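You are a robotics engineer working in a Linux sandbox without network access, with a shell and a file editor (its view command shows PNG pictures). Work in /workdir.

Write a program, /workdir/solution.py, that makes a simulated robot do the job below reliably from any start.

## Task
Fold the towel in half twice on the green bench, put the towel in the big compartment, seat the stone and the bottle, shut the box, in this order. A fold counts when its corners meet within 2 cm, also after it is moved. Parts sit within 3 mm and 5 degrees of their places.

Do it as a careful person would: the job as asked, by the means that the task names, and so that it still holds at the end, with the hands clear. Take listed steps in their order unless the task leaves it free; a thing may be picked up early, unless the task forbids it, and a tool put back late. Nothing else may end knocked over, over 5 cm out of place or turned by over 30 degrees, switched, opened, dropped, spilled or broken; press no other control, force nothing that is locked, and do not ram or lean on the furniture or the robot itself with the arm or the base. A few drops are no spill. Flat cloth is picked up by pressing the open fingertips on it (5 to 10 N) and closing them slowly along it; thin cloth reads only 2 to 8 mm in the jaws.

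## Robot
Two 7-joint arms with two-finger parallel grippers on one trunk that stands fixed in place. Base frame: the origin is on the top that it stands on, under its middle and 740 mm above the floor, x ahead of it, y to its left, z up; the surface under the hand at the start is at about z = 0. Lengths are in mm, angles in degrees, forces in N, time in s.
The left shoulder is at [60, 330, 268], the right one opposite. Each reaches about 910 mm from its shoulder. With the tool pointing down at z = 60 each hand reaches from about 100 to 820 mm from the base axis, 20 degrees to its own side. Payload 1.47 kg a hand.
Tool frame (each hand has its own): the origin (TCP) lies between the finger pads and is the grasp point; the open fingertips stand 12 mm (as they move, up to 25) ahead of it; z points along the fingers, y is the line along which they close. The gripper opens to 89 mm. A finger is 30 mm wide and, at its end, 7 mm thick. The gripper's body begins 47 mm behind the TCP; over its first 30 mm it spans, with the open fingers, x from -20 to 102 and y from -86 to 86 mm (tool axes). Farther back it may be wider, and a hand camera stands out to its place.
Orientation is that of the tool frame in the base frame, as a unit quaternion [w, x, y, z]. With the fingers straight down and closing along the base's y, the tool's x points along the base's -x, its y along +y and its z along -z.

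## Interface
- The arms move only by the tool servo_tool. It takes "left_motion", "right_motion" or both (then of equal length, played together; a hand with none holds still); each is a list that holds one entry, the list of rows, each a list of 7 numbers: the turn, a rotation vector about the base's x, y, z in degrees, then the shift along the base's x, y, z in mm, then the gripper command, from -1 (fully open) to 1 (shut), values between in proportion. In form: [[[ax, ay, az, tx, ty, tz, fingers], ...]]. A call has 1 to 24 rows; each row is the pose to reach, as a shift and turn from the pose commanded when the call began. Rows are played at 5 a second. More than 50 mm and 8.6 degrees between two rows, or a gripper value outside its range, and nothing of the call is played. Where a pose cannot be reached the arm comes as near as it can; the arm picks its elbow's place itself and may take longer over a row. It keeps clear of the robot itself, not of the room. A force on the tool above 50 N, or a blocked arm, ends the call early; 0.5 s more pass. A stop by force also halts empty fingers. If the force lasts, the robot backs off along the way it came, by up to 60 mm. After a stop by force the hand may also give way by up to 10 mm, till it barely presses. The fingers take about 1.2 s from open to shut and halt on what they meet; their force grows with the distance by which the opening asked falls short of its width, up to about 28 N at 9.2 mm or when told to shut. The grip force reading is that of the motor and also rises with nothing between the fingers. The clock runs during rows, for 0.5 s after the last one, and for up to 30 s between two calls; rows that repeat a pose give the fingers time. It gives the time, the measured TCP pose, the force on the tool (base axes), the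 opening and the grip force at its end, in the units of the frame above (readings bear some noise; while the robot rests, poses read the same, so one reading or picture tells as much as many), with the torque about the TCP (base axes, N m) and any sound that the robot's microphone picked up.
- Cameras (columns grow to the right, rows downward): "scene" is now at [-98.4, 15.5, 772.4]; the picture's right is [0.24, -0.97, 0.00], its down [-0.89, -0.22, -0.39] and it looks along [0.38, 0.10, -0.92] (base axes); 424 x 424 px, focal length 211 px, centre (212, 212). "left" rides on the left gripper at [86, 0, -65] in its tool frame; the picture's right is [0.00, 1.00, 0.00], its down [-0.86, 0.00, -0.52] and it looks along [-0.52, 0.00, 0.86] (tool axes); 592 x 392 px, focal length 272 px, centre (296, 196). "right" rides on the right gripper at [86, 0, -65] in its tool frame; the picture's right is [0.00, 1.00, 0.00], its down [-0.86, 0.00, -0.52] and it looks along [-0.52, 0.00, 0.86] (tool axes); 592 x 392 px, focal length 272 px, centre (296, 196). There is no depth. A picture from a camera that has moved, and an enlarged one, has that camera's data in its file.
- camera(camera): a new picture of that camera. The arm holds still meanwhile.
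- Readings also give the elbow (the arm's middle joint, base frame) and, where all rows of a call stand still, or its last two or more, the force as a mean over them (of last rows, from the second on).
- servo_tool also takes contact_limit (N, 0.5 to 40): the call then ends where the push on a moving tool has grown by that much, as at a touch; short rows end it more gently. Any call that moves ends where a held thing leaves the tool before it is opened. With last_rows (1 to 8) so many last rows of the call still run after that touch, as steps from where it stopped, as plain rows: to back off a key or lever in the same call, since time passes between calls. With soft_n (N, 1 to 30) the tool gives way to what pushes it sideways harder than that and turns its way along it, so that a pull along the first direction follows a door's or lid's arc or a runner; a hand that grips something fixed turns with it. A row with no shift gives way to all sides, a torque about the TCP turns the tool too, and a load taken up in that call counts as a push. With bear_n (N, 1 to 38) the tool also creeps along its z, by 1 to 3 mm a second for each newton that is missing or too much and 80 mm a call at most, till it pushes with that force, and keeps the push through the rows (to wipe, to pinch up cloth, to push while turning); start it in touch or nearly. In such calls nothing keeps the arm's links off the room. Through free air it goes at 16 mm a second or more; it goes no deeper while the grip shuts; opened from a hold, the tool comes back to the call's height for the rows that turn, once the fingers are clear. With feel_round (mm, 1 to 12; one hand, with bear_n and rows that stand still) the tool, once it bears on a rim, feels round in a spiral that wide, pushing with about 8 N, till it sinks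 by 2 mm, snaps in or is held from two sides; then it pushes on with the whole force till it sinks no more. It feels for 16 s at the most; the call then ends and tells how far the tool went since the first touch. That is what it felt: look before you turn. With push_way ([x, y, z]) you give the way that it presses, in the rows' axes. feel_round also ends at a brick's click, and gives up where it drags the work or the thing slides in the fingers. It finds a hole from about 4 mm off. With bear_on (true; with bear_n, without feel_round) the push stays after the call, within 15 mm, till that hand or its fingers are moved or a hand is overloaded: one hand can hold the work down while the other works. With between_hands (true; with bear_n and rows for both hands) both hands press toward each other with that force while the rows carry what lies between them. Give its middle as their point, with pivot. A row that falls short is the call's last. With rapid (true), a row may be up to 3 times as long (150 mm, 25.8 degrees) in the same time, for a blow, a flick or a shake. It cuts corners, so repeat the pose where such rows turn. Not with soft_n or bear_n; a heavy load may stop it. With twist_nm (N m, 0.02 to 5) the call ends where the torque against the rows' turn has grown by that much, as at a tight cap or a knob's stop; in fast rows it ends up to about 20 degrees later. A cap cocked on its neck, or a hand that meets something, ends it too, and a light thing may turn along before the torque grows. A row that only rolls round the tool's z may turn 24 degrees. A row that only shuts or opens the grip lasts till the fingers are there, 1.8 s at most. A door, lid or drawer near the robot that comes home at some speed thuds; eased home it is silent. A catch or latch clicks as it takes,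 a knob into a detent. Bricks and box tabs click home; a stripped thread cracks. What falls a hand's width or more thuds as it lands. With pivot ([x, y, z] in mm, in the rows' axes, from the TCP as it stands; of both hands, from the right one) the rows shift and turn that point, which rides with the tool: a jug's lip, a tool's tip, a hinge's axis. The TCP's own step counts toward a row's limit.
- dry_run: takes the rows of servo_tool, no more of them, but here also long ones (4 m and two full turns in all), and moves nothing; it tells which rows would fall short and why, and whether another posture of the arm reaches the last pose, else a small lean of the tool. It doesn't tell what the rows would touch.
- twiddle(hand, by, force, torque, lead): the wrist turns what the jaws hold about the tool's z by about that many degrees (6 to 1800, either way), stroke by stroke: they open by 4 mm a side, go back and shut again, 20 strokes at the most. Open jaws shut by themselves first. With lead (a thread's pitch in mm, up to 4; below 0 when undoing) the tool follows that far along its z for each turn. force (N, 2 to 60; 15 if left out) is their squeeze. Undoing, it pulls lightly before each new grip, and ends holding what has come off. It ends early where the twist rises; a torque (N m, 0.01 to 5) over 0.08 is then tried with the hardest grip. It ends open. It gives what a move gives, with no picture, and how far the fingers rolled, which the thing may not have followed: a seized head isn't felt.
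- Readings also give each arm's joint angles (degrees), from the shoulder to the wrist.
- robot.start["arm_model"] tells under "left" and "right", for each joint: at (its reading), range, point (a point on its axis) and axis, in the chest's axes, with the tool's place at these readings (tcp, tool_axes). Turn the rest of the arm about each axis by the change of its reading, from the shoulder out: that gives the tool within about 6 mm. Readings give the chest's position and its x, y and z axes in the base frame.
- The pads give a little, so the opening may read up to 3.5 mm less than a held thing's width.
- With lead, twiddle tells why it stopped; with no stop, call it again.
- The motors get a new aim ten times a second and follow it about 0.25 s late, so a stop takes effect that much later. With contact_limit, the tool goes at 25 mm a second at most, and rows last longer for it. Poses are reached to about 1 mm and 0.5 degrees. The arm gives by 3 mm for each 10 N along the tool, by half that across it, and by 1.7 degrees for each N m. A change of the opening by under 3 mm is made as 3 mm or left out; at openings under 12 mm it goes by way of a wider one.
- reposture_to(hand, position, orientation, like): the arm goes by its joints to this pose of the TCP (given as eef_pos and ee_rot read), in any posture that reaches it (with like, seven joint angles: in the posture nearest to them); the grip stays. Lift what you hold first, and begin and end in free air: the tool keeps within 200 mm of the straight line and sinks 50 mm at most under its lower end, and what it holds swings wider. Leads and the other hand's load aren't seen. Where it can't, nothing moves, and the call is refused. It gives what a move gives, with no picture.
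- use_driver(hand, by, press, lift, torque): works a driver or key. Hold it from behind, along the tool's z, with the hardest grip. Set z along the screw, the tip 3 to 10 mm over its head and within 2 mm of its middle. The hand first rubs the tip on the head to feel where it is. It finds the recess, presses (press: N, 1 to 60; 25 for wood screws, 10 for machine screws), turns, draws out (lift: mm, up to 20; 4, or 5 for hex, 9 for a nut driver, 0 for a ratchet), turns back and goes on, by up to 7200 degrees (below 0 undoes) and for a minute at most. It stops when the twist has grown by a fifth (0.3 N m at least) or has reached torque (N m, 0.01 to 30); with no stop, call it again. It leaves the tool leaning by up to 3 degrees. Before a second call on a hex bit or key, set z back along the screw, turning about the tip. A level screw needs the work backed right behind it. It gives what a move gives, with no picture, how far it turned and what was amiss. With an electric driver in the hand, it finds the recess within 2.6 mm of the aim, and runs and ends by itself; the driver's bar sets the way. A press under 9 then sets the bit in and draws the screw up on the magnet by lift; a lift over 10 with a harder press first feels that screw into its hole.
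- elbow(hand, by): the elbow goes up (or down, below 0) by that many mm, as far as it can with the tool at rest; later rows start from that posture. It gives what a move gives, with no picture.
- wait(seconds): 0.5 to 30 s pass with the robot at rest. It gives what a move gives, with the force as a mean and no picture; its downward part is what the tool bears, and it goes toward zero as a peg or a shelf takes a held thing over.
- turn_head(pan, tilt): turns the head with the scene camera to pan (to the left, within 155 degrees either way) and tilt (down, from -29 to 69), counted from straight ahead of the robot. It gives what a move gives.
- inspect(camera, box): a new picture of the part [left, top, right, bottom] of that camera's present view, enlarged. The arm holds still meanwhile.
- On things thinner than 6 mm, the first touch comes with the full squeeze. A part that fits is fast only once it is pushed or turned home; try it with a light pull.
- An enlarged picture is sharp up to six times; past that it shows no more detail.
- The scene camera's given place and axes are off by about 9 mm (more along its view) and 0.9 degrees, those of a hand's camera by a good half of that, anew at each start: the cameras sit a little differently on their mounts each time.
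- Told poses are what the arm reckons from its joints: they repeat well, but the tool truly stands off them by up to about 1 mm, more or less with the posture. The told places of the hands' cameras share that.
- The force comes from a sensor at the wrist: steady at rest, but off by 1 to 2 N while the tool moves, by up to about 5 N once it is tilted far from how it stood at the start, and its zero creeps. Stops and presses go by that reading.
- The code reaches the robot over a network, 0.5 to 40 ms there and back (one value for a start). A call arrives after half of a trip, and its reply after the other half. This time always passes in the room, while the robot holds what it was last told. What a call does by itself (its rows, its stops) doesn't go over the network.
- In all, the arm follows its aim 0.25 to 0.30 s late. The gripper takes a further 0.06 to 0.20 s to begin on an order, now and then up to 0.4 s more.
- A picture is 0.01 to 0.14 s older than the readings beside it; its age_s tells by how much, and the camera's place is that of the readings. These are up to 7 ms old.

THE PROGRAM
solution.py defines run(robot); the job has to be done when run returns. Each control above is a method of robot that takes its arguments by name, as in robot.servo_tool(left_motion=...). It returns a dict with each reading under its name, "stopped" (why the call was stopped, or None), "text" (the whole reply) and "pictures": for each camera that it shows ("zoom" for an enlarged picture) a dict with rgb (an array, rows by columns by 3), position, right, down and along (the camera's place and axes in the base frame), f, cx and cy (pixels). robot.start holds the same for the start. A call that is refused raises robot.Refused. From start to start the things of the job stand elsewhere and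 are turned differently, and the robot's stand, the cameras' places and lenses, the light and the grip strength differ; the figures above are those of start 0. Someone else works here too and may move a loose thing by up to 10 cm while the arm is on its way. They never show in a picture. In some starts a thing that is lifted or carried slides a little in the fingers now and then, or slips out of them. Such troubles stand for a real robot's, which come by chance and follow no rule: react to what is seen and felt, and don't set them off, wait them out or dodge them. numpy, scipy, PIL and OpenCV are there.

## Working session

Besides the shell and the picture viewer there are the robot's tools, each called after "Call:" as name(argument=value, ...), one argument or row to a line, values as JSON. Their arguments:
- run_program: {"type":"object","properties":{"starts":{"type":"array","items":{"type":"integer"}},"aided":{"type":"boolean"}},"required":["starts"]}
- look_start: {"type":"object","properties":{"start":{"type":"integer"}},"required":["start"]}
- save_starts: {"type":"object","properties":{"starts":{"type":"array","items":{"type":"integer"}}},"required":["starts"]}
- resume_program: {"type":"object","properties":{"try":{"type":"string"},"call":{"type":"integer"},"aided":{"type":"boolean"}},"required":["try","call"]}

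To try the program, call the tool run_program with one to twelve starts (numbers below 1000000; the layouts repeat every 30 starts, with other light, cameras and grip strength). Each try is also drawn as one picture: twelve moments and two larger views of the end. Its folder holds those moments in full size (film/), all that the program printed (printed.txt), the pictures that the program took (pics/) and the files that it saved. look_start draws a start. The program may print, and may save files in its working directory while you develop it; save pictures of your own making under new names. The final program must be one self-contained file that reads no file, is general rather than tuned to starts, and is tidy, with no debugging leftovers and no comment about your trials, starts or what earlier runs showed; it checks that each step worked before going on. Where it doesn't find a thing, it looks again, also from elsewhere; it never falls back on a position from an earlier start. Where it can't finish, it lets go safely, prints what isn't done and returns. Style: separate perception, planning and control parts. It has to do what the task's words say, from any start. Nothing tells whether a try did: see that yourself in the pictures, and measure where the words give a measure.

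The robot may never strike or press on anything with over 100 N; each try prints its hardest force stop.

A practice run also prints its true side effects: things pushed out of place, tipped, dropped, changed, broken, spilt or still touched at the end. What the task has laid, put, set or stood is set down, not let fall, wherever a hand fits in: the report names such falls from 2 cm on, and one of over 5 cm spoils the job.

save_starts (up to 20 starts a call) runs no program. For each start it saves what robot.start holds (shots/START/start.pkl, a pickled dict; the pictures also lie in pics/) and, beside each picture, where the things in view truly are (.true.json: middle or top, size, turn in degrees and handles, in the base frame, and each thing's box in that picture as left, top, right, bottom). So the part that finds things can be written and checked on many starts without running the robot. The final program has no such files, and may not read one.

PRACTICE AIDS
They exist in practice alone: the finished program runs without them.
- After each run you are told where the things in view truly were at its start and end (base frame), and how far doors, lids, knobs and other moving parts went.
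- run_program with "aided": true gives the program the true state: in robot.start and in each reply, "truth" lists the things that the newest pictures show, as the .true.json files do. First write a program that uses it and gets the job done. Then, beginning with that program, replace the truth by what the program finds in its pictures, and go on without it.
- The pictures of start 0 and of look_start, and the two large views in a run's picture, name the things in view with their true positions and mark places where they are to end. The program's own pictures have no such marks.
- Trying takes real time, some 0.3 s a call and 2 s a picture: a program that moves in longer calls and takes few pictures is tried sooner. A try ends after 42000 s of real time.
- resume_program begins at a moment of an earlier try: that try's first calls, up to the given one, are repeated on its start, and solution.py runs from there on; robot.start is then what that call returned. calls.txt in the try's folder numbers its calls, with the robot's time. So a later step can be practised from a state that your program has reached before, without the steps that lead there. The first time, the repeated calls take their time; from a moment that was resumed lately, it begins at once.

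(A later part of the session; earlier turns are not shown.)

```bash
cd /workdir && python3 - <<'EOF'
import sys; sys.path.insert(0,'/workdir/dev')
from ed import *
# control
sub('h_control.py','''        """Shifts a hand a little, the way that gives its arm the most room."""
        arms = self.arms
        goals = [arms.aim[hand].shifted(40 * unit(way)) for way in itertools.product((-1, 0, 1), (-1, 0, 1), (0, 1))]
''','''        """Rights a hand and shifts it a little, the way that gives its arm the most room."""
        arms, aim = self.arms, self.arms.aim[hand]
        axes = turn_matrix(35 * np.cross(UP, aim.axes[:, 2])) @ aim.axes
        goals = [Pose(aim.point + 40 * unit(way), axes) for way in itertools.product((-1, 0, 1), (-1, 0, 1), (0, 1))]
''')
between('e_arm.py',"\n\ndef stack(poses)",None,"")
# strokes
between('g_strokes.py',"BITES = {","    @property\n    def sheet",'''BITES = {"spread": Rub(42.0, 0.0, 0.2, 1.2, 8.0), "halve": Rub(46.0, 0.0, 0.2, 1.2, 8.0),
         "flip": Rub(55.0, 0.0, 0.35, 2.0, 8.0), "stow": Rub(70.0, 0.0, 0.35, 3.0, 8.0), "shift": Rub(88.0, 88.0, 0.0, 0.0, 8.0)}
WIPE, PAT = Rub(14.0, 88.0, 0.5, 6.0, 4.0), Rub(0.0, 0.0, 0.0, 0.0, 3.0)


@dataclass(frozen=True)
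class Stroke:
    """`kind` is "spread", "halve", "flip", "stow" or "shift"; the jaws hold at `offsets` to the left of the station.

    A spread that goes `to_and_fro` first drags the towel the other way, which opens edges that are tucked under.
    """
    kind: str
    offsets: tuple
    width: float
    length: float = TOWEL_SIDE
    to_and_fro: bool = False

    @property
    def span(self):
        return self.offsets[0] - self.offsets[-1]

    @property
    def side(self):
        return 1 if sum(self.offsets) >= 0 else -1

    @property
    def way(self):
        """(along, height) of the jaws at the station, and for a flip their tilt."""
        if self.kind == "spread":
            top = 360.0 - 0.3 * self.span
            drag = (0.0, top), (200.0, 115.0), (self.length - 20, 45.0)
            return *drag * self.to_and_fro, (self.length, top), (self.length - 215.0, 115.0), (0.0, 7.0)
        if self.kind == "halve":
            return (-25.0, 285.0), (215.0, 115.0), (110.0, 85.0), (31.0, 7.0)
        if self.kind == "flip":
            angles = np.linspace(0, np.pi, 21)
            return tuple(zip(34 + (self.length - 69) * (1 - np.cos(angles)) / 2, 8 + 4 * angles + 100 * np.sin(angles) ** 1.4,
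                             np.interp(angles, (1.25, 2.35), (0.0, -35.0))))
        return (55.0, 280.0), (65.0, 200.0), (20.0, 150.0), (-40.0, 80.0), (-60.0, 16.0)

    @property
    def release(self):
        """How wide the jaws open and how far they go back meanwhile, so that a finger on the cloth stays in place."""
        return {"flip": (50.0, 0.0), "stow": (30.0, 0.0)}.get(self.kind, (58.0, 29.0))

''')
sub('g_strokes.py','''    def state(self, station, along, height):
        return np.array([(*placed(station, along, offset), height, 0.0) for offset in self.offsets])''','''    def state(self, station, along, height, tilt=0.0):
        return np.array([(*placed(station, along, offset), height, tilt) for offset in self.offsets])''')
sub('g_strokes.py',"def spreading(span, end, length=325.0):","def spreading(span, end, length=325.0, to_and_fro=False):")
sub('g_strokes.py',"reverse=True)), width, length)","reverse=True)), width, length, to_and_fro)")
sub('g_strokes.py',"stroke.way[-1][0] - stroke.backing,","stroke.way[-1][0] - stroke.release[1],")
sub('g_strokes.py',"placed(lay[-1], -stroke.backing)","placed(lay[-1], -stroke.release[1])")
between('g_strokes.py',"    def _passing","    def _taking",'''    def _passing(self, stance, keys):
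        """What it costs a hand to pass one (frames, height, tilt, opening) after another."""
        _, margins, turns = zip(*(poise(stance, [frames], height, [tilt], self.room, opening) for frames, height, tilt, opening in keys))
        return tightness(np.min(margins, axis=0) * (np.ptp(turns, axis=0)[0] == 0))

''')
sub('g_strokes.py',"keys = (BITE_DEPTH, 0.0, 60.0), (*stroke.way[10], 3.0), (stroke.length - 35, 0.0, FULL_OPENING)","keys = [(BITE_DEPTH, 0.0, 0.0, 60.0), (stroke.length - 25, 0.0, 0.0, 70.0)] + [(*key, 30.0) for key in stroke.way[10::5]]")
sub('g_strokes.py',"[0, 0, turned], 0.0, FULL_OPENING) for part","[0, 0, turned], 0.0, 0.0, FULL_OPENING) for part")
sub('g_strokes.py',"        spots += [jaw.pose(state).outward(gripper_points(56.0))[:36, :2] for jaw, state in zip(self.stance, self.carry[0])]\n","""        spots += [jaw.pose(state).outward(gripper_points(56.0))[:36, :2] for jaw, state in zip(self.stance, self.carry[0])]
        if self.stroke.kind == "flip":
            spots.append(self.stance[0].pose(self.lay[-1][0]).outward(gripper_points(FULL_OPENING))[:42, :2])
""")
sub('g_strokes.py',"        if self.stroke is SHIFT:\n            spots","        elif self.stroke is SHIFT:\n            spots")
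sub('g_strokes.py',"way_margin(stance, joints, states[::3], self.room)","way_margin(stance, joints, states[::3] + states[-1:], self.room)")
EOF
cat dev/p2.py | head -30; cd dev; python3 - <<'EOF'
from seen import *
st,room,th,s=state('110_start19',64)
vs=run_views('110_start19'); print([(os.path.basename(v.file),v.cam) for v in vs])
ims=[]
for ns in ([8,10,12,6],[43,45,47,41]):
  try:
    views=V('110_start19',ns); T=Towel(views,room.bench); im,P=top(views[2],T.prism.centre,220,1.55)
    for c in T.corners[:5]: cv2.putText(im,f'{min(c.merit,.9):.1f}'[1:],P(c.point),0,0.4,(255,255,255))
    for k in views[0].truth['towel']['own_corners']: cv2.circle(im,P(k),2,(255,255,0),-1)
    ims+=[im,hmap(T.relief,T.prism.centre,220,1.55)]
  except Exception as e: print(e)
save(ims,4)
EOF
```

```text
from views import *
import time, lib, re
from seen import top
lib.note=lambda *a:None
def state(r,n):
    st=pickle.load(open(f'/workdir/runs/{r}/s{n:03d}.pkl','rb')); b=Rect(**st['bench']); th={k:Thing(k,Pose(**p)) for k,p in st['things'].items()}
    pt,nr=st['wall']; room=Room(b,[(pt+20*nr,nr)],{k:t.prism for k,t in th.items()})
    s=st['stroke'] and (Stroke(**st['stroke'][0]),st['stroke'][1])
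    return st,room,th,s
def name(c): return f"{c.stroke.kind}{c.stroke.span:.0f}:{c.cost:.0f} "+','.join(f'{j.hand[0]}{j.side:+d}/{j.lean:.0f}' for j in c.stance)
def hmap(T,c,half=200,cell=1.25,top=24):
    g=Grid(c,half,cell); h=T.relief.at(g.points)[::-1]
    return np.ascontiguousarray(cv2.applyColorMap((np.sqrt(np.clip((h+1)/top,0,1))*255).astype(np.uint8),cv2.COLORMAP_TURBO)[...,::-1])
if __name__=='__main__':
  ims=[]
  for s,ns in ((0,(41,46)),(1,(38,43)),(2,(46,51)),(5,(42,47))):
    r=f'092_start{s}'; n=int(os.path.basename(glob.glob(f'/workdir/runs/{r}/s*.pkl')[0])[1:4]); st,room,th,_=state(r,n)
    vs=[load(f'/workdir/runs/{r}/v{k:03d}.pkl') for k in ns]; t=time.time()
    T=Towel(vs,room.bench); T.relief; t1=time.time(); holds=unfolding_holds(T,[]); t2=time.time()
    pl=StrokePlanner(room,th['box']); loose={k:v.prism for k,v in th.items() if k!='box'}
    it=pl.courses(holds,T,loose,0); c=next(it); t3=time.time()
    print(s,len(holds),f'{t1-t:.1f} {t2-t1:.1f} {t3-t2:.1f}',name(c),[name(x) for x in itertools.islice(it,4)],[(h.stroke.span,round(h.cost)) for h in sorted(holds,key=lambda h:h.cost)[:5]])
    im,P=top(vs[0],T.prism.centre,200); hm=hmap(T,T.prism.centre)
    for i in (im,hm):
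        for b in c.carry[0]: cv2.line(i,P(placed(b,-20)[:2]),P(placed(b,20)[:2]),(255,255,255),2)
        for k in vs[0].truth['towel']['own_corners']: cv2.circle(i,P(k),2,(255,255,0),-1)
    ims+=[im,hm]
  save(ims,4)
[('v002.pkl', 'scene'), ('v004.pkl', 'right'), ('v006.pkl', 'right'), ('v008.pkl', 'right'), ('v010.pkl', 'right'), ('v012.pkl', 'right'), ('v020.pkl', 'right'), ('v037.pkl', 'right'), ('v039.pkl', 'right'), ('v041.pkl', 'right'), ('v043.pkl', 'right'), ('v045.pkl', 'right'), ('v047.pkl', 'right'), ('v056.pkl', 'left'), ('v063.pkl', 'left'), ('v064.pkl', 'right')]
```

View /workdir/dev/m.png

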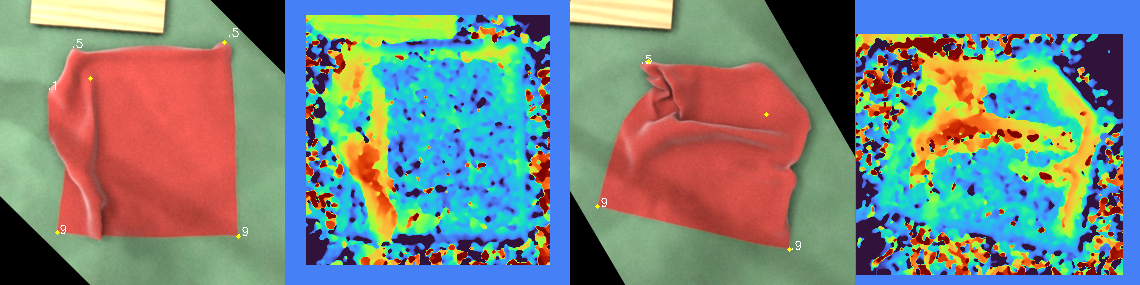

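```bash
cd /workdir && python3 dev/build.py && cd dev && python3 - <<'EOF'
from seen import *
from p2 import name
st,room,th,s=state('110_start19',64)
pl=StrokePlanner(room,th['box']); loose={k:v.prism for k,v in th.items() if k!='box'}
for ns in ([8,10,12,6],[43,45,47,41]):
    T=Towel(V('110_start19',ns),room.bench); holds=sorted(unfolding_holds(T,[]),key=lambda h:h.cost)
    for h in holds[:4]: print(h.stroke.kind,h.stroke.span,round(h.cost),np.round(h.bites).tolist(),[round(T.thinness(b),2) for b in h.bites],[np.percentile(T.relief.at(Rect(b[:2],b[2],(22,26)).lattice(4)),60).round(1) for b in h.bites],pl._costs(replace(h,bites=[b[None] for b in h.bites])))
    print([name(c) for c in itertools.islice(pl.courses(holds,T,loose,0),4)])
EOF
```

```text
spread 160.0 53 [[210.0, -234.0, 83.0], [394.0, -238.0, 92.0]] [1.0, np.float64(0.91)] [np.float64(2.0), np.float64(3.6)] [inf]
spread 88.0 58 [[448.0, -180.0, -178.0], [448.0, -88.0, -178.0]] [1.0, 1.0] [np.float64(1.5), np.float64(1.7)] [8.35]
spread 88.0 58 [[448.0, -180.0, -178.0], [447.0, -69.0, -176.0]] [1.0, 1.0] [np.float64(1.5), np.float64(2.1)] [8.35]
spread 160.0 69 [[448.0, -180.0, -178.0], [443.0, -17.0, -175.0]] [1.0, np.float64(0.67)] [np.float64(1.5), np.float64(5.0)] [4.91]
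['spread88:66 r+1/12,l-1/12', 'spread88:66 r+1/12,l-1/12', 'spread88:70 r+1/24,l-1/0', 'spread88:70 r+1/24,l-1/0']
halve 160.0 50 [[304.0, -213.0, 76.0], [464.0, -250.0, 75.0]] [np.float64(0.55), np.float64(0.97)] [np.float64(5.6), np.float64(3.1)] [5.16]
spread 160.0 61 [[285.0, -208.0, 77.0], [464.0, -250.0, 75.0]] [1.0, np.float64(0.97)] [np.float64(2.3), np.float64(3.1)] [5.2]
spread 88.0 62 [[300.0, -65.0, -38.0], [265.0, -147.0, -18.0]] [np.float64(1.0), np.float64(0.94)] [np.float64(2.5), np.float64(3.4)] [25.64]
spread 88.0 71 [[378.0, -230.0, 78.0], [464.0, -250.0, 75.0]] [1.0, np.float64(0.97)] [np.float64(1.5), np.float64(3.1)] [10.37]
['halve160:55 l+1/7,r+1/0', 'halve160:56 l-1/0,r-1/7', 'halve160:58 l+1/0,r-1/16', 'halve160:58 l+1/16,r-1/0']
```

```bash
cd /workdir/dev && python3 - <<'EOF'
from seen import *
st,room,th,s=state('110_start19',64)
T=Towel(V('110_start19',[8,10,12,6]),room.bench)
for c in T.corners: print(c)
print(len(T.outline), T.views[0].truth['towel']['own_corners'])
EOF
```

```text
Corner(index=np.int64(1077), point=array([ 182.85, -245.87]), inward=np.float64(37.94310670028652), merit=np.float64(0.9999999793152898))
Corner(index=np.int64(223), point=array([ 465.22, -250.43]), inward=np.float64(134.87968459532556), merit=np.float64(0.9990562192489758))
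Corner(index=np.int64(772), point=array([207.24,  41.39]), inward=np.float64(-58.907444674313766), merit=np.float64(0.5452474701239012))
Corner(index=np.int64(529), point=array([448.75,  58.76]), inward=np.float64(-111.39645343680088), merit=np.float64(0.4924952777827358))
Corner(index=np.int64(849), point=array([170.02, -23.74]), inward=np.float64(-26.441702594583518), merit=np.float64(0.1005016435205697))
1136 [[236.0, -7.0, 1.0], [185.0, -245.0, 3.0], [466.0, -251.0, 1.0], [444.0, 50.0, 1.0]]
```

```bash
cd /workdir && python3 - <<'EOF'
import sys; sys.path.insert(0,'/workdir/dev')
from ed import *
sub('g_strokes.py',"            hope = np.sqrt(tip(start) * tip(end) * hem(first) * hem(second))\n","""            whole = np.mean([hem(start.index + step) for step in range(25, arc - 20, 25)]) / (1 + ((arc - TOWEL_SIDE) / 20) ** 4)
            hope = max(np.sqrt(tip(start) * tip(end) * hem(first) * hem(second)), whole)
""")
sub('g_strokes.py','''    holds += [Hold(spreading(0.0, 1), [np.r_[point, facing]], 190.0) for point in towel.prism.lattice(40)
              if towel.depth_inside(point) > 25 for facing in (0, 45, 90, 135)]
''','''    holds += plucking_holds([point for point in towel.prism.lattice(40) if towel.depth_inside(point) > 25], 190.0)
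''')
sub('g_strokes.py','def unfolding_holds(','''def plucking_holds(points, cost=0.0):
    """Holds on the top layer alone, by which the towel falls open however it is folded."""
    return [Hold(spreading(0.0, 1), [np.r_[point, facing]], cost) for point in points for facing in range(0, 360, 45)]


def unfolding_holds(''')
J='j_folder.py'
between(J,"    def _release(","    def _lay(",'''    def _release(self, stroke):
        """Opens the jaws, rising so that a tilted one does not dig in, and lifts them off."""
        (opening, back), parts = stroke.release, np.linspace(0, 1, 7)[1:]
        rise = np.abs(np.sin(np.radians(self.state[:, 4:]))) * (opening / 2, 0.0)
        self._play([np.c_[placed(self.state, -back * part), self.state[:, 3:] + rise * part] for part in parts], opening * parts)
        self._glide([self._at_height(70.0)], 15.0)

    def _lift(self, course):
        """Lifts what was bitten; lays it back if a layer of a folded towel stays behind."""
        if course.stroke.kind in ("flip", "stow"):
            bite = course.carry[0][0, :3]
            way = course.carry[1:12] if course.stroke is not STOW else [STOW.state(bite, *key) for key in ((28.0, 12.0), (85.0, 80.0))]
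            self._glide(way, 32.0, settle=2)
            patch = Rect(bite[:2], bite[2], (16.0, 16.0)).lattice(4)
            behind = share_of(self.eyes.look(self.hands[0]), "towel", at_height(patch, 1.0))
            tw(f"peeled {behind:.2f}", bite)
            if behind > 0.5:
                self._glide(way[::-1], 24.0)
                self._play([BITES[course.stroke.kind].state(bite[None], opening, 10.0) for opening in range(0, 56, 11)], range(0, 56, 11))
                raise Trouble("a layer of the towel stayed behind")
        self._glide(course.carry[12 if course.stroke.kind == "flip" else 1:], 32.0, settle=2)

    def _spread(self, course):
        """Draws the hanging towel out over the bench, at a station that suits the span that it is held by."""
        widths = sorted(SPANS, key=lambda width: abs(width - self.span)) if self.span and all(self.holding) else ()
        for width, (length, to_and_fro) in itertools.product(widths, ((325.0, True), (325.0, False), (240.0, False))):
            stroke = spreading(width, course.stroke.side, length, to_and_fro and width == FULL_SPAN)
            onward = self.planner.onward(stroke, self.stance, [self.state], self.joints, min(self.span, width + 28), self.loose, dread=12.0)
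            if onward:
                course = onward
                self._glide(course.carry[1:], 32.0, settle=2)
                break
        else:
            self._glide([course.carry[-1]], 32.0)
        self._glide([widened(state, self.span) for state in course.lay], 20.0, settle=1)
        self._check_grip()
        self._release(course.stroke)
        return course.stroke, course.station

    def _halve(self, course):
        """Lays the lower half on the bench and, if its corners lie flat, the held edge on its edge."""
        station, hanging = course.station, self.state
        for _ in range(2):
            self._glide([widened(state, self.span) for state in course.lay[:-1]], 24.0, settle=1)
            self._check_grip()
            left, right = (self._see(hand).corner_near(tips[:2], tips[2], 75.0) for hand, tips in zip(self.hands, HALVE.tips(station)))
            note("resting", [corner and (corner.point, round(corner.merit, 2)) for corner in (left, right)]); tw("resting", station)
            if left and right and norm(right.point - left.point) > TOWEL_SIDE - 22:
                station = np.r_[(left.point + right.point) / 2, station[2] + wrap(heading(left_of(right.point - left.point)) - station[2])]
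                tw("aim", station)
                along, height = HALVE.way[-1]
                self._glide([widened(HALVE.state(station, *key), self.span) for key in ((along + 15, height + 28), (along, height))], 14.0, settle=1)
                self._check_grip()
                self._release(HALVE)
                return HALVE, station
            self._glide([hanging], 32.0, settle=2)
        return self._spread(course)

    def _hover(self, frame, rub):
        self._glide([rub.state(frame[None], rub.first, 60.0)], 30.0)
        self._play([self.state], [rub.first])

    def _feel(self, frame):
        """Pats a spot with the shut fingertips. Returns the height at which they come to rest."""
        self._hover(frame, PAT)
        self._touch(frame[None], PAT)
        self._play([self._at_height(self._tip_height())] * 5, bear_n=PAT.force)
        height = self._tip_height()
        self._glide([self._at_height(60.0)], 30.0)
        return height

    def _flip(self, course):
        """Lays the held end on the other one, following that if it slides, and wipes it flat."""
        stroke, hand = course.stroke, self.hands[0]
        self._check_grip()
        tips = self._see(hand).square_corner(*stroke.tips(course.station))
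        station = placed(np.r_[tips[:2], course.station[2]], -stroke.length)
        along, height, tilt = stroke.way[-1]
        self._glide([stroke.state(station, along - 15, height + 28, tilt)], 14.0)
        for _ in range(3):
            self._glide([stroke.state(station, along, height, tilt)], 14.0, settle=1)
            self._check_grip()
            slid = -self._see(hand).edge_ahead(placed(station, stroke.length, *stroke.offsets, 180.0), 60.0)
            tw(f"landed {slid:.0f}", placed(station, stroke.length))
            if slid < 3.0:
                break
            station = placed(station, min(slid, 20.0))
        self._release(stroke)
        self._hover(placed(station, stroke.length - 85.0, 45.0 * stroke.side), WIPE)
        self.eyes.look(hand); tw("released", placed(station, stroke.length))
        frames = self.state[:, :3]
        self._touch(frames, WIPE)
        self._rub(frames, WIPE)
        self._glide([self._at_height(80.0)], 20.0)
        station = placed(np.r_[self._see(hand).square_corner(tips)[:2], station[2]], -stroke.length)
        tw("wiped", placed(station, stroke.length))
        heights = [self._feel(placed(station, stroke.length + 7 - depth, (depth - 15) * stroke.side)) for depth in (22.0, 16.0, -12.0)]
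        self.eyes.look(hand); tw(f"felt {np.subtract(heights, heights[-1])}", placed(station, stroke.length))
        return stroke, station

    def _stow(self, course):
        self._glide(course.lay, 20.0, settle=1)
        self._check_grip()
        self._release(STOW)
        self.eyes.look(self.hands[0]); tw("released", course.station)
        heights = [self._feel(placed(course.station, -along)) for along in (0.0, 55.0, 72.0, 84.0)]
        self.eyes.look(self.hands[0]); tw(f"felt {np.array(heights)}", course.station)
        return STOW, course.station

''')
sub(J,"                self._glide(course.carry[1:], 32.0, settle=2)\n                self.stroke, self.station","                self._lift(course)\n                self.stroke, self.station")
sub(J,"    def _choose(",'''    def _tip_height(self):
        return self.arms.pose(self.hands[0]).outward([0, 0, tip_length(0.0)])[2]

    def _choose(''')
sub('g_strokes.py',"FLIPPED_LENGTH = HALF_SIDE + 6.5\n","")
C='/workdir/dev/cloth.py'
sub(C,"if d > (18 if stroke.kind == 'halve' else 24): holds = unfolding_holds(place.towel, stroke.tips(station))","if d > (20 if stroke.kind == 'halve' else 26): holds = unfolding_holds(place.towel, stroke.tips(station)) if stroke is HALVE else plucking_holds([place.towel.prism.centre])")
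sub(C,"d < 70 and closeups(place, folder)","stroke.kind == 'flip' and closeups(place, folder)")
EOF
grep -n "def share_of" -A5 src/c_edges.py; python3 dev/build.py dev/tail.py dev/cloth.py; python3 dev/chk.py; cd dev; python3 - <<'EOF'
from seen import *
from p2 import name
import time
for r,n in (('093_start8',267),('093_start2',337),('093_start12',255),('093_start17',241),('093_start12',338)):
    st,room,th,s=state(r,n); t=time.time()
    pl=StrokePlanner(room,th['box']); loose={k:v.prism for k,v in th.items() if k!='box'}
    T=Towel(V(r,st['views']),room.bench); holds=folded_holds(T,*s)
    cs=list(itertools.islice(pl.courses(holds,T,loose,0),3)); print(r,[name(c) for c in cs],cs[0].sweeps(T,np.zeros((1,2))),round(time.time()-t),[[len(pl._workable(spreading(160.,1,325.,f),x)[0]) for x in HALVE.stances] for f in (False,True)] if n in (267,337) else '',round(time.time()-t))
EOF
```

```text
115:def share_of(view, material, points):
116-    pixels = view.project(points)
117-    return float(view.sample(view.material(material), pixels).sum() / max(view.holds(pixels).sum(), 1))
118-
119-
120-def rough_places(view, name, region, rest, floor):
093_start8 ['shift0:16 r-1/0', 'shift0:16 l-1/0', 'shift0:16 r+1/0'] [297.99] 9 [[0, 1, 0, 9, 0, 1, 10, 4, 0, 13], [0, 0, 0, 0, 0, 0, 0, 0, 0, 0]] 20
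093_start2 ['shift0:22 r+1/0', 'shift0:22 l-1/0', 'shift0:25 r-1/0'] [267.05] 7 [[0, 0, 0, 4, 0, 8, 20, 0, 1, 14], [0, 0, 0, 0, 0, 1, 5, 0, 0, 0]] 15
093_start12 ['shift0:25 r-1/0', 'shift0:27 r+1/0', 'shift0:27 l+1/0'] [126.58] 8  8
093_start17 ['shift0:21 l+1/0', 'shift0:25 r-1/0', 'shift0:25 l+1/0'] [289.39] 14  14
093_start12 ['stow0:10 r+1/0', 'stow0:10 r-1/0', 'stow0:23 l+1/0'] [337.05] 1  1
```

```bash
cd /workdir && python3 - <<'EOF'
import sys; sys.path.insert(0,'/workdir/dev')
from ed import *
sub('g_strokes.py',"drag = (0.0, top), (200.0, 115.0), (self.length - 20, 45.0)","drag = (self.length - 250.0, 280.0), (self.length - 90.0, 165.0), (self.length, 140.0)")
EOF
python3 dev/build.py; cd dev; python3 - <<'EOF'
from seen import *
for r,n in (('093_start8',267),('093_start2',337),('093_start17',241)):
    st,room,th,s=state(r,n)
    pl=StrokePlanner(room,th['box'])
    print([len(pl._workable(spreading(160.,1,325.,True),x)[0]) for x in HALVE.stances])
    T=Towel(V(r,st['views']),room.bench)
    for h in folded_holds(T,*s):
      for stance in h.stroke.stances:
        k=h.stroke; keys=[(15,0,0,60),(k.length-25,0,0,70)]+[(a,z,t*f,30) for f in (1,.7) for a,z,t in k.way[15::5]]
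        m=[round(poise(stance,[placed(h.station[None],a,*k.offsets)],z,[t],pl.room,o)[1][0]) for a,z,t,o in keys]
        if min(m[:2])>0: print(r,k.side,stance,m,postures_at(stance,k.state(h.station,*k.way[-1])))
EOF
```

```text
[0, 0, 0, 0, 0, 0, 1, 0, 0, 0]
093_start8 1 (Jaw(hand='right', side=-1, lean=0.0),) [49, 97, 96, 95, 99, 97] {'right': array([ 50.22,  23.9 ,   0.  , 120.2 , -23.85,  66.03,  65.58])}
093_start8 -1 (Jaw(hand='right', side=1, lean=0.0),) [101, 49, 75, 72, 66, 69] {'right': array([-22.17,   4.29,  -0.  , 150.28,  43.94,  49.79, -58.7 ])}
[0, 0, 0, 0, 0, 2, 4, 0, 0, 0]
093_start2 1 (Jaw(hand='right', side=1, lean=0.0),) [82, 27, 57, 65, 46, 50] {'right': array([-26.12,  -0.6 ,  -0.  , 156.32,  42.23,  50.  , -61.21])}
093_start2 -1 (Jaw(hand='right', side=-1, lean=0.0),) [28, 78, 115, 104, 117, 116] {'right': array([ 53.15,  20.05,   0.  , 126.21, -22.37,  64.76,  68.37])}
[8, 47, 6, 74, 33, 14, 15, 31, 36, 13]
093_start17 1 (Jaw(hand='left', side=1, lean=0.0),) [68, 65, 63, 54, 67, 57] {'left': array([-39.39,  33.34,  -0.  , 104.5 ,  22.17,  72.12, -63.79])}
093_start17 -1 (Jaw(hand='left', side=-1, lean=0.0),) [62, 69, 65, 58, 79, 73] {'left': array([ 22.78,   6.33,   0.  , 148.02, -51.2 ,  46.27,  53.97])}
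```

```bash
cd /workdir/dev; python3 - <<'EOF'
from seen import *
for r,n in (('093_start8',267),('093_start2',337)):
    st,room,th,s=state(r,n)
    pl=StrokePlanner(room,th['box']); k=spreading(160.,1)
    for key in ((75,280),(125,280),(125,240),(235,165),(325,140),(325,200),(280,140),(0,250),(0,200),(200,80)):
        print(key,sum((pl._poise_at(k,x,pl._workable(k,x)[0],key)[1]>0).sum() for x in k.stances),end=' ')
    T=Towel(V(r,st['views']),room.bench); print()
    for h in folded_holds(T,*s):
      j=Hold(h.stroke,[h.bites[0][None]],station=h.station[None])
      for stance in h.stroke.stances:
        c,cost=pl._taking(j,stance)
        if np.isfinite(cost[0]):
            states=[c[0][:,0]]+[h.stroke.state(h.station,*key) for key in h.stroke.way]
            print(stance,cost,pl._costs(j),way_margin(stance,postures_at(stance,states[0]),states[::3],pl.room))
EOF
```

```text
(75, 280) 32 (125, 280) 37 (125, 240) 34 (235, 165) 32 (325, 140) 32 (325, 200) 32 (280, 140) 32 (0, 250) 38 (0, 200) 38 (200, 80) 36 
(75, 280) 47 (125, 280) 47 (125, 240) 47 (235, 165) 43 (325, 140) 45 (325, 200) 45 (280, 140) 45 (0, 250) 47 (0, 200) 47 (200, 80) 42 
(Jaw(hand='right', side=1, lean=0.0),) [3.24] [51.24] 39.11802200255269
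```

```bash
cd /workdir && python3 - <<'EOF'
import sys; sys.path.insert(0,'/workdir/dev')
from ed import *
sub('g_strokes.py',"- state[..., 2] + 90 * jaw.side) / 360","- state[..., 2] + 90 * jaw.side + 180) / 360")
sub('g_strokes.py',"drag = (self.length - 250.0, 280.0), (self.length - 90.0, 165.0), (self.length, 140.0)","drag = (10.0, 295.0), (200.0, 140.0), (self.length - 10, 100.0)")
EOF
python3 dev/build.py; cd dev; python3 - <<'EOF'
from seen import *
from p2 import name
import time
for r,n in (('093_start8',267),('093_start2',337),('093_start12',255),('093_start17',241),('093_start12',338),('093_start8',47),('093_start8',126)):
    st,room,th,s=state(r,n); t=time.time()
    pl=StrokePlanner(room,th['box']); loose={k:v.prism for k,v in th.items() if k!='box'}
    T=Towel(V(r,st['views']),room.bench); holds=folded_holds(T,*s) if n>200 else unfolding_holds(T,[])
    cs=list(itertools.islice(pl.courses(holds,T,loose,0),3)); print(r,[name(c) for c in cs],round(time.time()-t),[[len(pl._workable(spreading(160.,1,325.,f),x)[0]) for x in HALVE.stances] for f in (False,True)] if n in (267,337) else '',round(time.time()-t))
EOF
```

```text
093_start8 ['flip0:7 r-1/0', 'flip0:7 r+1/0', 'shift0:10 r+1/0'] 6 [[0, 8, 1, 31, 2, 0, 5, 17, 41, 21], [0, 6, 1, 29, 2, 0, 0, 5, 2, 21]] 17
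093_start2 ['flip0:8 r-1/0', 'shift0:11 l-1/0', 'shift0:11 l+1/0'] 4 [[0, 2, 4, 19, 3, 6, 6, 6, 19, 31], [0, 0, 0, 18, 0, 2, 2, 2, 2, 26]] 13
093_start12 ['shift0:11 r-1/0', 'shift0:11 l-1/0', 'shift0:11 l+1/0'] 5  5
093_start17 ['flip0:7 l+1/0', 'flip0:8 l-1/0', 'shift0:11 r-1/0'] 8  8
093_start12 ['stow0:10 r+1/0', 'stow0:10 r-1/0', 'stow0:16 l-1/0'] 1  1
093_start8 ['shift0:116 l-1/0', 'shift0:116 l+1/0', 'shift0:121 l-1/0'] 19  19
093_start8 ['halve160:73 r+1/0,l-1/16', 'spread88:87 r+1/12,l-1/12', 'spread88:87 r+1/12,l-1/12'] 22  22
```

```bash
cd /workdir && python3 - <<'EOF'
import sys; sys.path.insert(0,'/workdir/dev')
from ed import *
C='/workdir/dev/cloth.py'
sub(C,"        print('DONE', *hist)","""        for name in ('stone', 'bottle', 'lid') if folder.stroke is STOW else ():
            place.towel = None
            for k in range(12):
                try: packer.seat(name); hist.append(name); break
                except Trouble as e: hist.append(str(e)[:20])
        print('DONE', *hist, round((time.time() - _S['t0']) / 60), 'min')""")
sub(C,"STROKES, LIMIT = 8, 2400","STROKES, LIMIT = 10, 3000")
sub(C,"(f'{folder.stroke.span:.0f}' if","(f'{folder.stroke.span:.0f}' + 'd' * folder.stroke.to_and_fro if")
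EOF
python3 dev/build.py dev/tail.py dev/cloth.py; python3 dev/chk.py
```

```text
(no output)
```

Call:
run_program(
  starts=[0,1,2,3,4,5,6,7,8,9,10,11],
  aided=true,
)

```text
start 0: the program ran to its end; ended at 960 s after 507 calls; force stops 0; side effects: none; picture: runs/113_start0/film.png
truly, at the start (base frame, mm): towel middle [200.0, 112.0, 16.0], its own corners [[180.0, 106.0, 1.0], [164.0, 37.0, 12.0], [151.0, 84.0, 24.0], [236.0, 231.0, 1.0]], 26% lying open; green bench top [274.0, 112.0, 0.0], turned -90.0 degrees; big compartment top [255.0, -162.0, 6.0], turned -37.0 degrees; cleaning kit box middle [273.0, -138.0, 31.0], turned -37.0 degrees; oilstone middle [38.0, 120.0, 13.0], turned 157.0 degrees; dropper bottle middle [71.0, 542.0, 23.0], turned 163.0 degrees; kit box lid middle [284.0, 424.0, 20.0], turned -29.0 degrees
truly, at the end (base frame, mm): towel middle [443.0, 259.0, 5.0], its own corners [[397.0, 99.0, 1.0], [385.0, 372.0, 3.0], [396.0, 418.0, 1.0], [390.0, 143.0, 16.0]], 49% lying open; green bench top [274.0, 112.0, 0.0], turned -90.0 degrees; big compartment top [255.0, -162.0, 6.0], turned -37.0 degrees; cleaning kit box middle [273.0, -138.0, 31.0], turned -37.0 degrees; oilstone middle [498.0, 574.0, 13.0], turned -24.0 degrees; dropper bottle middle [71.0, 542.0, 23.0], turned 163.0 degrees; kit box lid middle [297.0, 595.0, 20.0], turned -90.0 degrees; red plug middle [93.0, -855.0, 7.0], turned 0.0 degrees
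DONE spread0 spread0 spread160d halve 43 spread160d spread160d spread160d spread160d spread160d spread160d 50 min

start 1: the program ran to its end; ended at 917 s after 514 calls; force stops 0; side effects: none; picture: runs/113_start1/film.png
truly, at the start (base frame, mm): towel middle [238.0, -217.0, 16.0], its own corners [[220.0, -220.0, 1.0], [170.0, -253.0, 15.0], [188.0, -258.0, 22.0], [314.0, -128.0, 1.0]], 28% lying open; green bench top [283.0, -219.0, 0.0], turned -91.0 degrees; cleaning kit box middle [173.0, -586.0, 31.0], turned -38.0 degrees; oilstone middle [55.0, -127.0, 13.0], turned 38.0 degrees; kit box lid middle [391.0, 21.0, 20.0], turned 170.0 degrees
truly, at the end (base frame, mm): towel middle [264.0, 41.0, 7.0], its own corners [[255.0, -49.0, 7.0], [246.0, -58.0, 5.0], [254.0, -57.0, 4.0], [252.0, -23.0, 14.0]], 25% lying open; green bench top [283.0, -219.0, 0.0], turned -91.0 degrees; big compartment top [154.0, -611.0, 6.0], turned -38.0 degrees; cleaning kit box middle [173.0, -586.0, 31.0], turned -38.0 degrees; oilstone middle [55.0, -127.0, 13.0], turned 38.0 degrees; kit box lid middle [477.0, -592.0, 20.0], turned -175.0 degrees
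DONE spread0 spread160d halve 6 the fingers met something unde spread88 spread0 spread88 spread160d halve 4 flip 36 40 min

start 2: the program ran to its end; ended at 861 s after 482 calls; force stops 0; side effects: none; picture: runs/113_start2/film.png
truly, at the start (base frame, mm): towel middle [263.0, -210.0, 16.0], its own corners [[285.0, -199.0, 1.0], [306.0, -176.0, 23.0], [284.0, -136.0, 14.0], [218.0, -295.0, 1.0]], 28% lying open; green bench top [126.0, -187.0, 0.0], turned 89.0 degrees; big compartment top [328.0, 191.0, 6.0], turned 164.0 degrees; cleaning kit box middle [320.0, 162.0, 31.0], turned 164.0 degrees; oilstone middle [425.0, -170.0, 13.0], turned -143.0 degrees; dropper bottle middle [346.0, -352.0, 23.0], turned -98.0 degrees; kit box lid middle [41.0, -532.0, 20.0], turned 89.0 degrees
truly, at the end (base frame, mm): towel middle [266.0, -104.0, 4.0], its own corners [[392.0, -208.0, 3.0], [122.0, -126.0, 19.0], [102.0, -135.0, 6.0], [393.0, -211.0, 1.0]], 50% lying open; green bench top [126.0, -187.0, 0.0], turned 89.0 degrees; big compartment top [315.0, 223.0, 6.0], turned 167.0 degrees; cleaning kit box middle [308.0, 193.0, 31.0], turned 167.0 degrees; oilstone middle [331.0, -586.0, 13.0], turned 169.0 degrees; dropper bottle middle [260.0, -687.0, 23.0], turned -8.0 degrees; kit box lid middle [51.0, -625.0, 20.0], turned 88.0 degrees
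DONE spread0 spread0 halve 48 shift spread160 spread0 spread160 spread88 spread160d halve 22 40 min

start 3: the program ran to its end; ended at 671 s after 407 calls; force stops 0; side effects: none; picture: runs/113_start3/film.png
truly, at the start (base frame, mm): towel middle [317.0, -187.0, 16.0], its own corners [[339.0, -185.0, 1.0], [356.0, -121.0, 7.0], [337.0, -122.0, 7.0], [261.0, -284.0, 1.0]], 29% lying open; green bench top [196.0, -212.0, 0.0], turned 95.0 degrees; big compartment top [252.0, 51.0, 6.0], turned -15.0 degrees; cleaning kit box middle [260.0, 81.0, 31.0], turned -15.0 degrees; oilstone middle [355.0, -324.0, 13.0], turned -89.0 degrees; dropper bottle middle [453.0, -502.0, 23.0], turned -139.0 degrees; kit box lid middle [170.0, -620.0, 20.0], turned -135.0 degrees
truly, at the end (base frame, mm): towel middle [264.0, 63.0, 10.0], its own corners [[344.0, 105.0, 15.0], [349.0, 110.0, 8.0], [354.0, 101.0, 9.0], [353.0, 106.0, 7.0]], 27% lying open; green bench top [196.0, -212.0, 0.0], turned 95.0 degrees; big compartment top [252.0, 51.0, 6.0], turned -15.0 degrees; cleaning kit box middle [260.0, 81.0, 31.0], turned -15.0 degrees; kit box lid middle [260.0, 81.0, 76.0], turned 165.0 degrees
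DONE spread0 spread160d halve 15 flip 18 stow 11 stone bottle lid 27 min

start 4: the program ran to its end; ended at 880 s after 462 calls; force stops 0; side effects: none; picture: runs/113_start4/film.png
truly, at the start (base frame, mm): towel middle [258.0, -100.0, 17.0], its own corners [[274.0, -101.0, 1.0], [311.0, -44.0, 6.0], [302.0, -35.0, 6.0], [199.0, -192.0, 1.0]], 26% lying open; green bench top [172.0, -148.0, 0.0], turned 93.0 degrees; big compartment top [274.0, 177.0, 6.0], turned -132.0 degrees; cleaning kit box middle [297.0, 156.0, 31.0], turned -132.0 degrees; oilstone middle [435.0, -209.0, 13.0], turned 27.0 degrees; dropper bottle middle [230.0, -328.0, 23.0], turned -27.0 degrees; kit box lid middle [255.0, -597.0, 20.0], turned 80.0 degrees
truly, at the end (base frame, mm): towel middle [440.0, -237.0, 6.0], its own corners [[378.0, -82.0, 1.0], [381.0, -351.0, 33.0], [374.0, -381.0, 1.0], [395.0, -82.0, 8.0]], 46% lying open; green bench top [172.0, -148.0, 0.0], turned 93.0 degrees; big compartment top [275.0, 180.0, 6.0], turned -132.0 degrees; cleaning kit box middle [298.0, 159.0, 31.0], turned -132.0 degrees; oilstone middle [-29.0, -623.0, 13.0], turned -18.0 degrees; kit box lid middle [255.0, -597.0, 20.0], turned 80.0 degrees
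DONE spread0 spread0 spread0 spread160 spread160d spread160 spread160d shift halve 36 spread160d 41 min

start 5: the program ran to its end; ended at 878 s after 480 calls; force stops 0; side effects: none; picture: runs/113_start5/film.png
truly, at the start (base frame, mm): towel middle [252.0, 42.0, 18.0], its own corners [[270.0, 50.0, 1.0], [282.0, 113.0, 26.0], [289.0, 98.0, 42.0], [212.0, -70.0, 1.0]], 26% lying open; green bench top [150.0, 38.0, 0.0], turned 96.0 degrees; big compartment top [295.0, 355.0, 6.0], turned -2.0 degrees; cleaning kit box middle [296.0, 386.0, 31.0], turned -2.0 degrees; oilstone middle [411.0, -6.0, 13.0], turned 30.0 degrees; dropper bottle middle [412.0, -352.0, 23.0], turned 126.0 degrees; kit box lid middle [335.0, -181.0, 20.0], turned 96.0 degrees
truly, at the end (base frame, mm): towel middle [291.0, 7.0, 13.0], its own corners [[177.0, 24.0, 24.0], [385.0, -78.0, 11.0], [438.0, 62.0, 1.0], [170.0, 81.0, 2.0]], 38% lying open; green bench top [150.0, 38.0, 0.0], turned 96.0 degrees; big compartment top [295.0, 355.0, 6.0], turned -2.0 degrees; cleaning kit box middle [296.0, 386.0, 31.0], turned -2.0 degrees; oilstone middle [-81.0, 539.0, 13.0], turned 169.0 degrees; dropper bottle middle [412.0, -352.0, 23.0], turned 126.0 degrees; kit box lid middle [241.0, -369.0, 20.0], turned -24.0 degrees
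DONE spread0 spread160d spread88 spread160d halve 9 flip 167 spread0 the towel is not in the finger the towel is not in the finger spread0 35 min

start 6: the program ran to its end; ended at 744 s after 477 calls; force stops 0; side effects: none; picture: runs/113_start6/film.png
truly, at the start (base frame, mm): towel middle [362.0, -228.0, 15.0], its own corners [[379.0, -208.0, 1.0], [401.0, -161.0, 12.0], [402.0, -211.0, 26.0], [313.0, -344.0, 1.0]], 28% lying open; green bench top [199.0, -209.0, 0.0], turned 96.0 degrees; big compartment top [193.0, 124.0, 6.0], turned -162.0 degrees; cleaning kit box middle [203.0, 95.0, 31.0], turned -162.0 degrees; oilstone middle [477.0, -340.0, 13.0], turned -31.0 degrees; dropper bottle middle [473.0, -469.0, 23.0], turned -20.0 degrees; kit box lid middle [307.0, -517.0, 20.0], turned 172.0 degrees
truly, at the end (base frame, mm): towel middle [368.0, -248.0, 10.0], its own corners [[310.0, -87.0, 1.0], [422.0, -171.0, 2.0], [433.0, -394.0, 1.0], [434.0, -272.0, 3.0]], 44% lying open; green bench top [199.0, -209.0, 0.0], turned 96.0 degrees; big compartment top [193.0, 124.0, 6.0], turned -162.0 degrees; cleaning kit box middle [203.0, 95.0, 31.0], turned -162.0 degrees; oilstone middle [22.0, -679.0, 13.0], turned 14.0 degrees; dropper bottle middle [-20.0, -580.0, 23.0], turned -155.0 degrees; kit box lid middle [314.0, -609.0, 20.0], turned -68.0 degrees
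DONE shift spread0 halve 6 flip 38 spread0 halve 4 stopped in row 2 (right hand): spread0 spread0 spread0 31 min

start 7: the program ran to its end; ended at 907 s after 460 calls; force stops 0; side effects: none; picture: runs/113_start7/film.png
truly, at the start (base frame, mm): towel middle [245.0, 151.0, 14.0], its own corners [[224.0, 144.0, 1.0], [199.0, 108.0, 24.0], [198.0, 90.0, 19.0], [312.0, 257.0, 1.0]], 29% lying open; green bench top [304.0, 104.0, 0.0], turned -94.0 degrees; big compartment top [284.0, -271.0, 6.0], turned -39.0 degrees; cleaning kit box middle [303.0, -247.0, 31.0], turned -39.0 degrees; oilstone middle [70.0, 151.0, 13.0], turned 37.0 degrees; kit box lid middle [407.0, 464.0, 20.0], turned -141.0 degrees
truly, at the end (base frame, mm): towel middle [327.0, 206.0, 9.0], its own corners [[233.0, 309.0, 15.0], [326.0, 115.0, 14.0], [516.0, 254.0, 10.0], [255.0, 266.0, 28.0]], 51% lying open; green bench top [304.0, 104.0, 0.0], turned -94.0 degrees; big compartment top [287.0, -279.0, 6.0], turned -40.0 degrees; cleaning kit box middle [307.0, -255.0, 31.0], turned -40.0 degrees; oilstone middle [125.0, 611.0, 13.0], turned 172.0 degrees; dropper bottle middle [163.0, 443.0, 23.0], turned 67.0 degrees; kit box lid middle [513.0, 551.0, 20.0], turned -96.0 degrees; red plug middle [64.0, -849.0, 7.0], turned -4.0 degrees
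DONE spread0 halve 37 spread160d spread160d spread160d halve 18 an edge of the towel is not wh spread88 spread160d spread160d 44 min

start 8: the program ran to its end; ended at 823 s after 421 calls; force stops 0; side effects: none; picture: runs/113_start8/film.png
truly, at the start (base frame, mm): towel middle [220.0, -145.0, 15.0], its own corners [[241.0, -145.0, 1.0], [281.0, -96.0, 4.0], [270.0, -136.0, 23.0], [138.0, -231.0, 1.0]], 28% lying open; green bench top [175.0, -183.0, 0.0], turned 95.0 degrees; big compartment top [188.0, 89.0, 6.0], turned 7.0 degrees; cleaning kit box middle [184.0, 120.0, 31.0], turned 7.0 degrees; oilstone middle [387.0, -29.0, 13.0], turned -171.0 degrees; dropper bottle middle [503.0, -595.0, 23.0], turned -45.0 degrees; kit box lid middle [301.0, -436.0, 20.0], turned 86.0 degrees
truly, at the end (base frame, mm): towel middle [379.0, -125.0, 5.0], its own corners [[314.0, -263.0, 1.0], [498.0, -184.0, 1.0], [408.0, 23.0, 1.0], [199.0, -20.0, 1.0]], 79% lying open; green bench top [175.0, -183.0, 0.0], turned 95.0 degrees; big compartment top [184.0, 108.0, 6.0], turned 8.0 degrees; cleaning kit box middle [180.0, 139.0, 31.0], turned 8.0 degrees; dropper bottle middle [503.0, -595.0, 23.0], turned -45.0 degrees; kit box lid middle [291.0, -610.0, 20.0], turned 100.0 degrees
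DONE shift spread0 shift spread160 halve 104 spread160 halve 61 spread160 spread0 spread160d 40 min

start 9: the program ran to its end; ended at 781 s after 443 calls; force stops 0; side effects: none; picture: runs/113_start9/film.png
truly, at the start (base frame, mm): towel middle [295.0, -204.0, 19.0], its own corners [[319.0, -198.0, 1.0], [331.0, -134.0, 28.0], [317.0, -149.0, 35.0], [276.0, -322.0, 1.0]], 28% lying open; green bench top [158.0, -168.0, 0.0], turned 96.0 degrees; big compartment top [235.0, 107.0, 6.0], turned -118.0 degrees; cleaning kit box middle [263.0, 93.0, 31.0], turned -118.0 degrees; oilstone middle [426.0, -408.0, 13.0], turned 169.0 degrees; dropper bottle middle [289.0, -273.0, 23.0], turned 132.0 degrees; kit box lid middle [243.0, -575.0, 20.0], turned 97.0 degrees
truly, at the end (base frame, mm): towel middle [240.0, -287.0, 10.0], its own corners [[337.0, -409.0, 1.0], [291.0, -401.0, 4.0], [296.0, -153.0, 1.0], [203.0, -138.0, 6.0]], 40% lying open; green bench top [158.0, -168.0, 0.0], turned 96.0 degrees; big compartment top [235.0, 107.0, 6.0], turned -118.0 degrees; cleaning kit box middle [263.0, 93.0, 31.0], turned -118.0 degrees; oilstone middle [486.0, -628.0, 13.0], turned -101.0 degrees; dropper bottle middle [-8.0, -610.0, 23.0], turned 173.0 degrees; kit box lid middle [243.0, -575.0, 20.0], turned 97.0 degrees
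DONE the towel is not in the finger spread0 spread0 spread0 spread0 shift spread160 halve 56 spread160 spread160 35 min

start 10: the program ran to its end; ended at 771 s after 429 calls; force stops 0; side effects: none; picture: runs/113_start10/film.png
truly, at the start (base frame, mm): towel middle [313.0, -142.0, 18.0], its own corners [[331.0, -134.0, 1.0], [345.0, -89.0, 25.0], [344.0, -82.0, 29.0], [264.0, -241.0, 1.0]], 26% lying open; green bench top [162.0, -165.0, 0.0], turned 87.0 degrees; big compartment top [221.0, 153.0, 6.0], turned -110.0 degrees; cleaning kit box middle [250.0, 142.0, 31.0], turned -110.0 degrees; oilstone middle [295.0, -299.0, 13.0], turned -113.0 degrees; dropper bottle middle [298.0, -406.0, 23.0], turned -178.0 degrees; kit box lid middle [95.0, -567.0, 20.0], turned -38.0 degrees
truly, at the end (base frame, mm): towel middle [256.0, -104.0, 13.0], its own corners [[77.0, -85.0, 23.0], [279.0, -63.0, 1.0], [393.0, -210.0, 25.0], [300.0, -186.0, 22.0]], 40% lying open; green bench top [162.0, -165.0, 0.0], turned 87.0 degrees; big compartment top [222.0, 159.0, 6.0], turned -110.0 degrees; cleaning kit box middle [251.0, 149.0, 31.0], turned -110.0 degrees; oilstone middle [324.0, -628.0, 13.0], turned 67.0 degrees; dropper bottle middle [364.0, -489.0, 23.0], turned -89.0 degrees; kit box lid middle [95.0, -567.0, 20.0], turned -38.0 degrees
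DONE out of reach spread0 spread0 spread160 halve 33 spread160 spread0 spread0 spread0 spread0 32 min

start 11: the program ran to its end; ended at 1017 s after 539 calls; force stops 0; side effects: none; picture: runs/113_start11/film.png
truly, at the start (base frame, mm): towel middle [198.0, -188.0, 17.0], its own corners [[172.0, -194.0, 1.0], [156.0, -264.0, 21.0], [151.0, -234.0, 22.0], [273.0, -93.0, 1.0]], 25% lying open; green bench top [269.0, -220.0, 0.0], turned -92.0 degrees; cleaning kit box middle [259.0, -557.0, 31.0], turned 26.0 degrees; oilstone middle [17.0, -143.0, 13.0], turned -98.0 degrees; dropper bottle middle [27.0, 167.0, 23.0], turned 43.0 degrees; kit box lid middle [225.0, 62.0, 20.0], turned 89.0 degrees
truly, at the end (base frame, mm): towel middle [300.0, -25.0, 3.0], its own corners [[348.0, -229.0, 1.0], [115.0, -61.0, 1.0], [264.0, 184.0, 1.0], [503.0, 4.0, 3.0]], 95% lying open; green bench top [269.0, -220.0, 0.0], turned -92.0 degrees; big compartment top [273.0, -584.0, 6.0], turned 26.0 degrees; cleaning kit box middle [259.0, -557.0, 31.0], turned 26.0 degrees; oilstone middle [17.0, -143.0, 13.0], turned -98.0 degrees; dropper bottle middle [27.0, 167.0, 23.0], turned 43.0 degrees; kit box lid middle [504.0, -438.0, 20.0], turned 0.0 degrees
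DONE spread0 spread160d halve 23 spread160d spread160d spread160d spread160d spread160d spread160d spread160d 48 min
```

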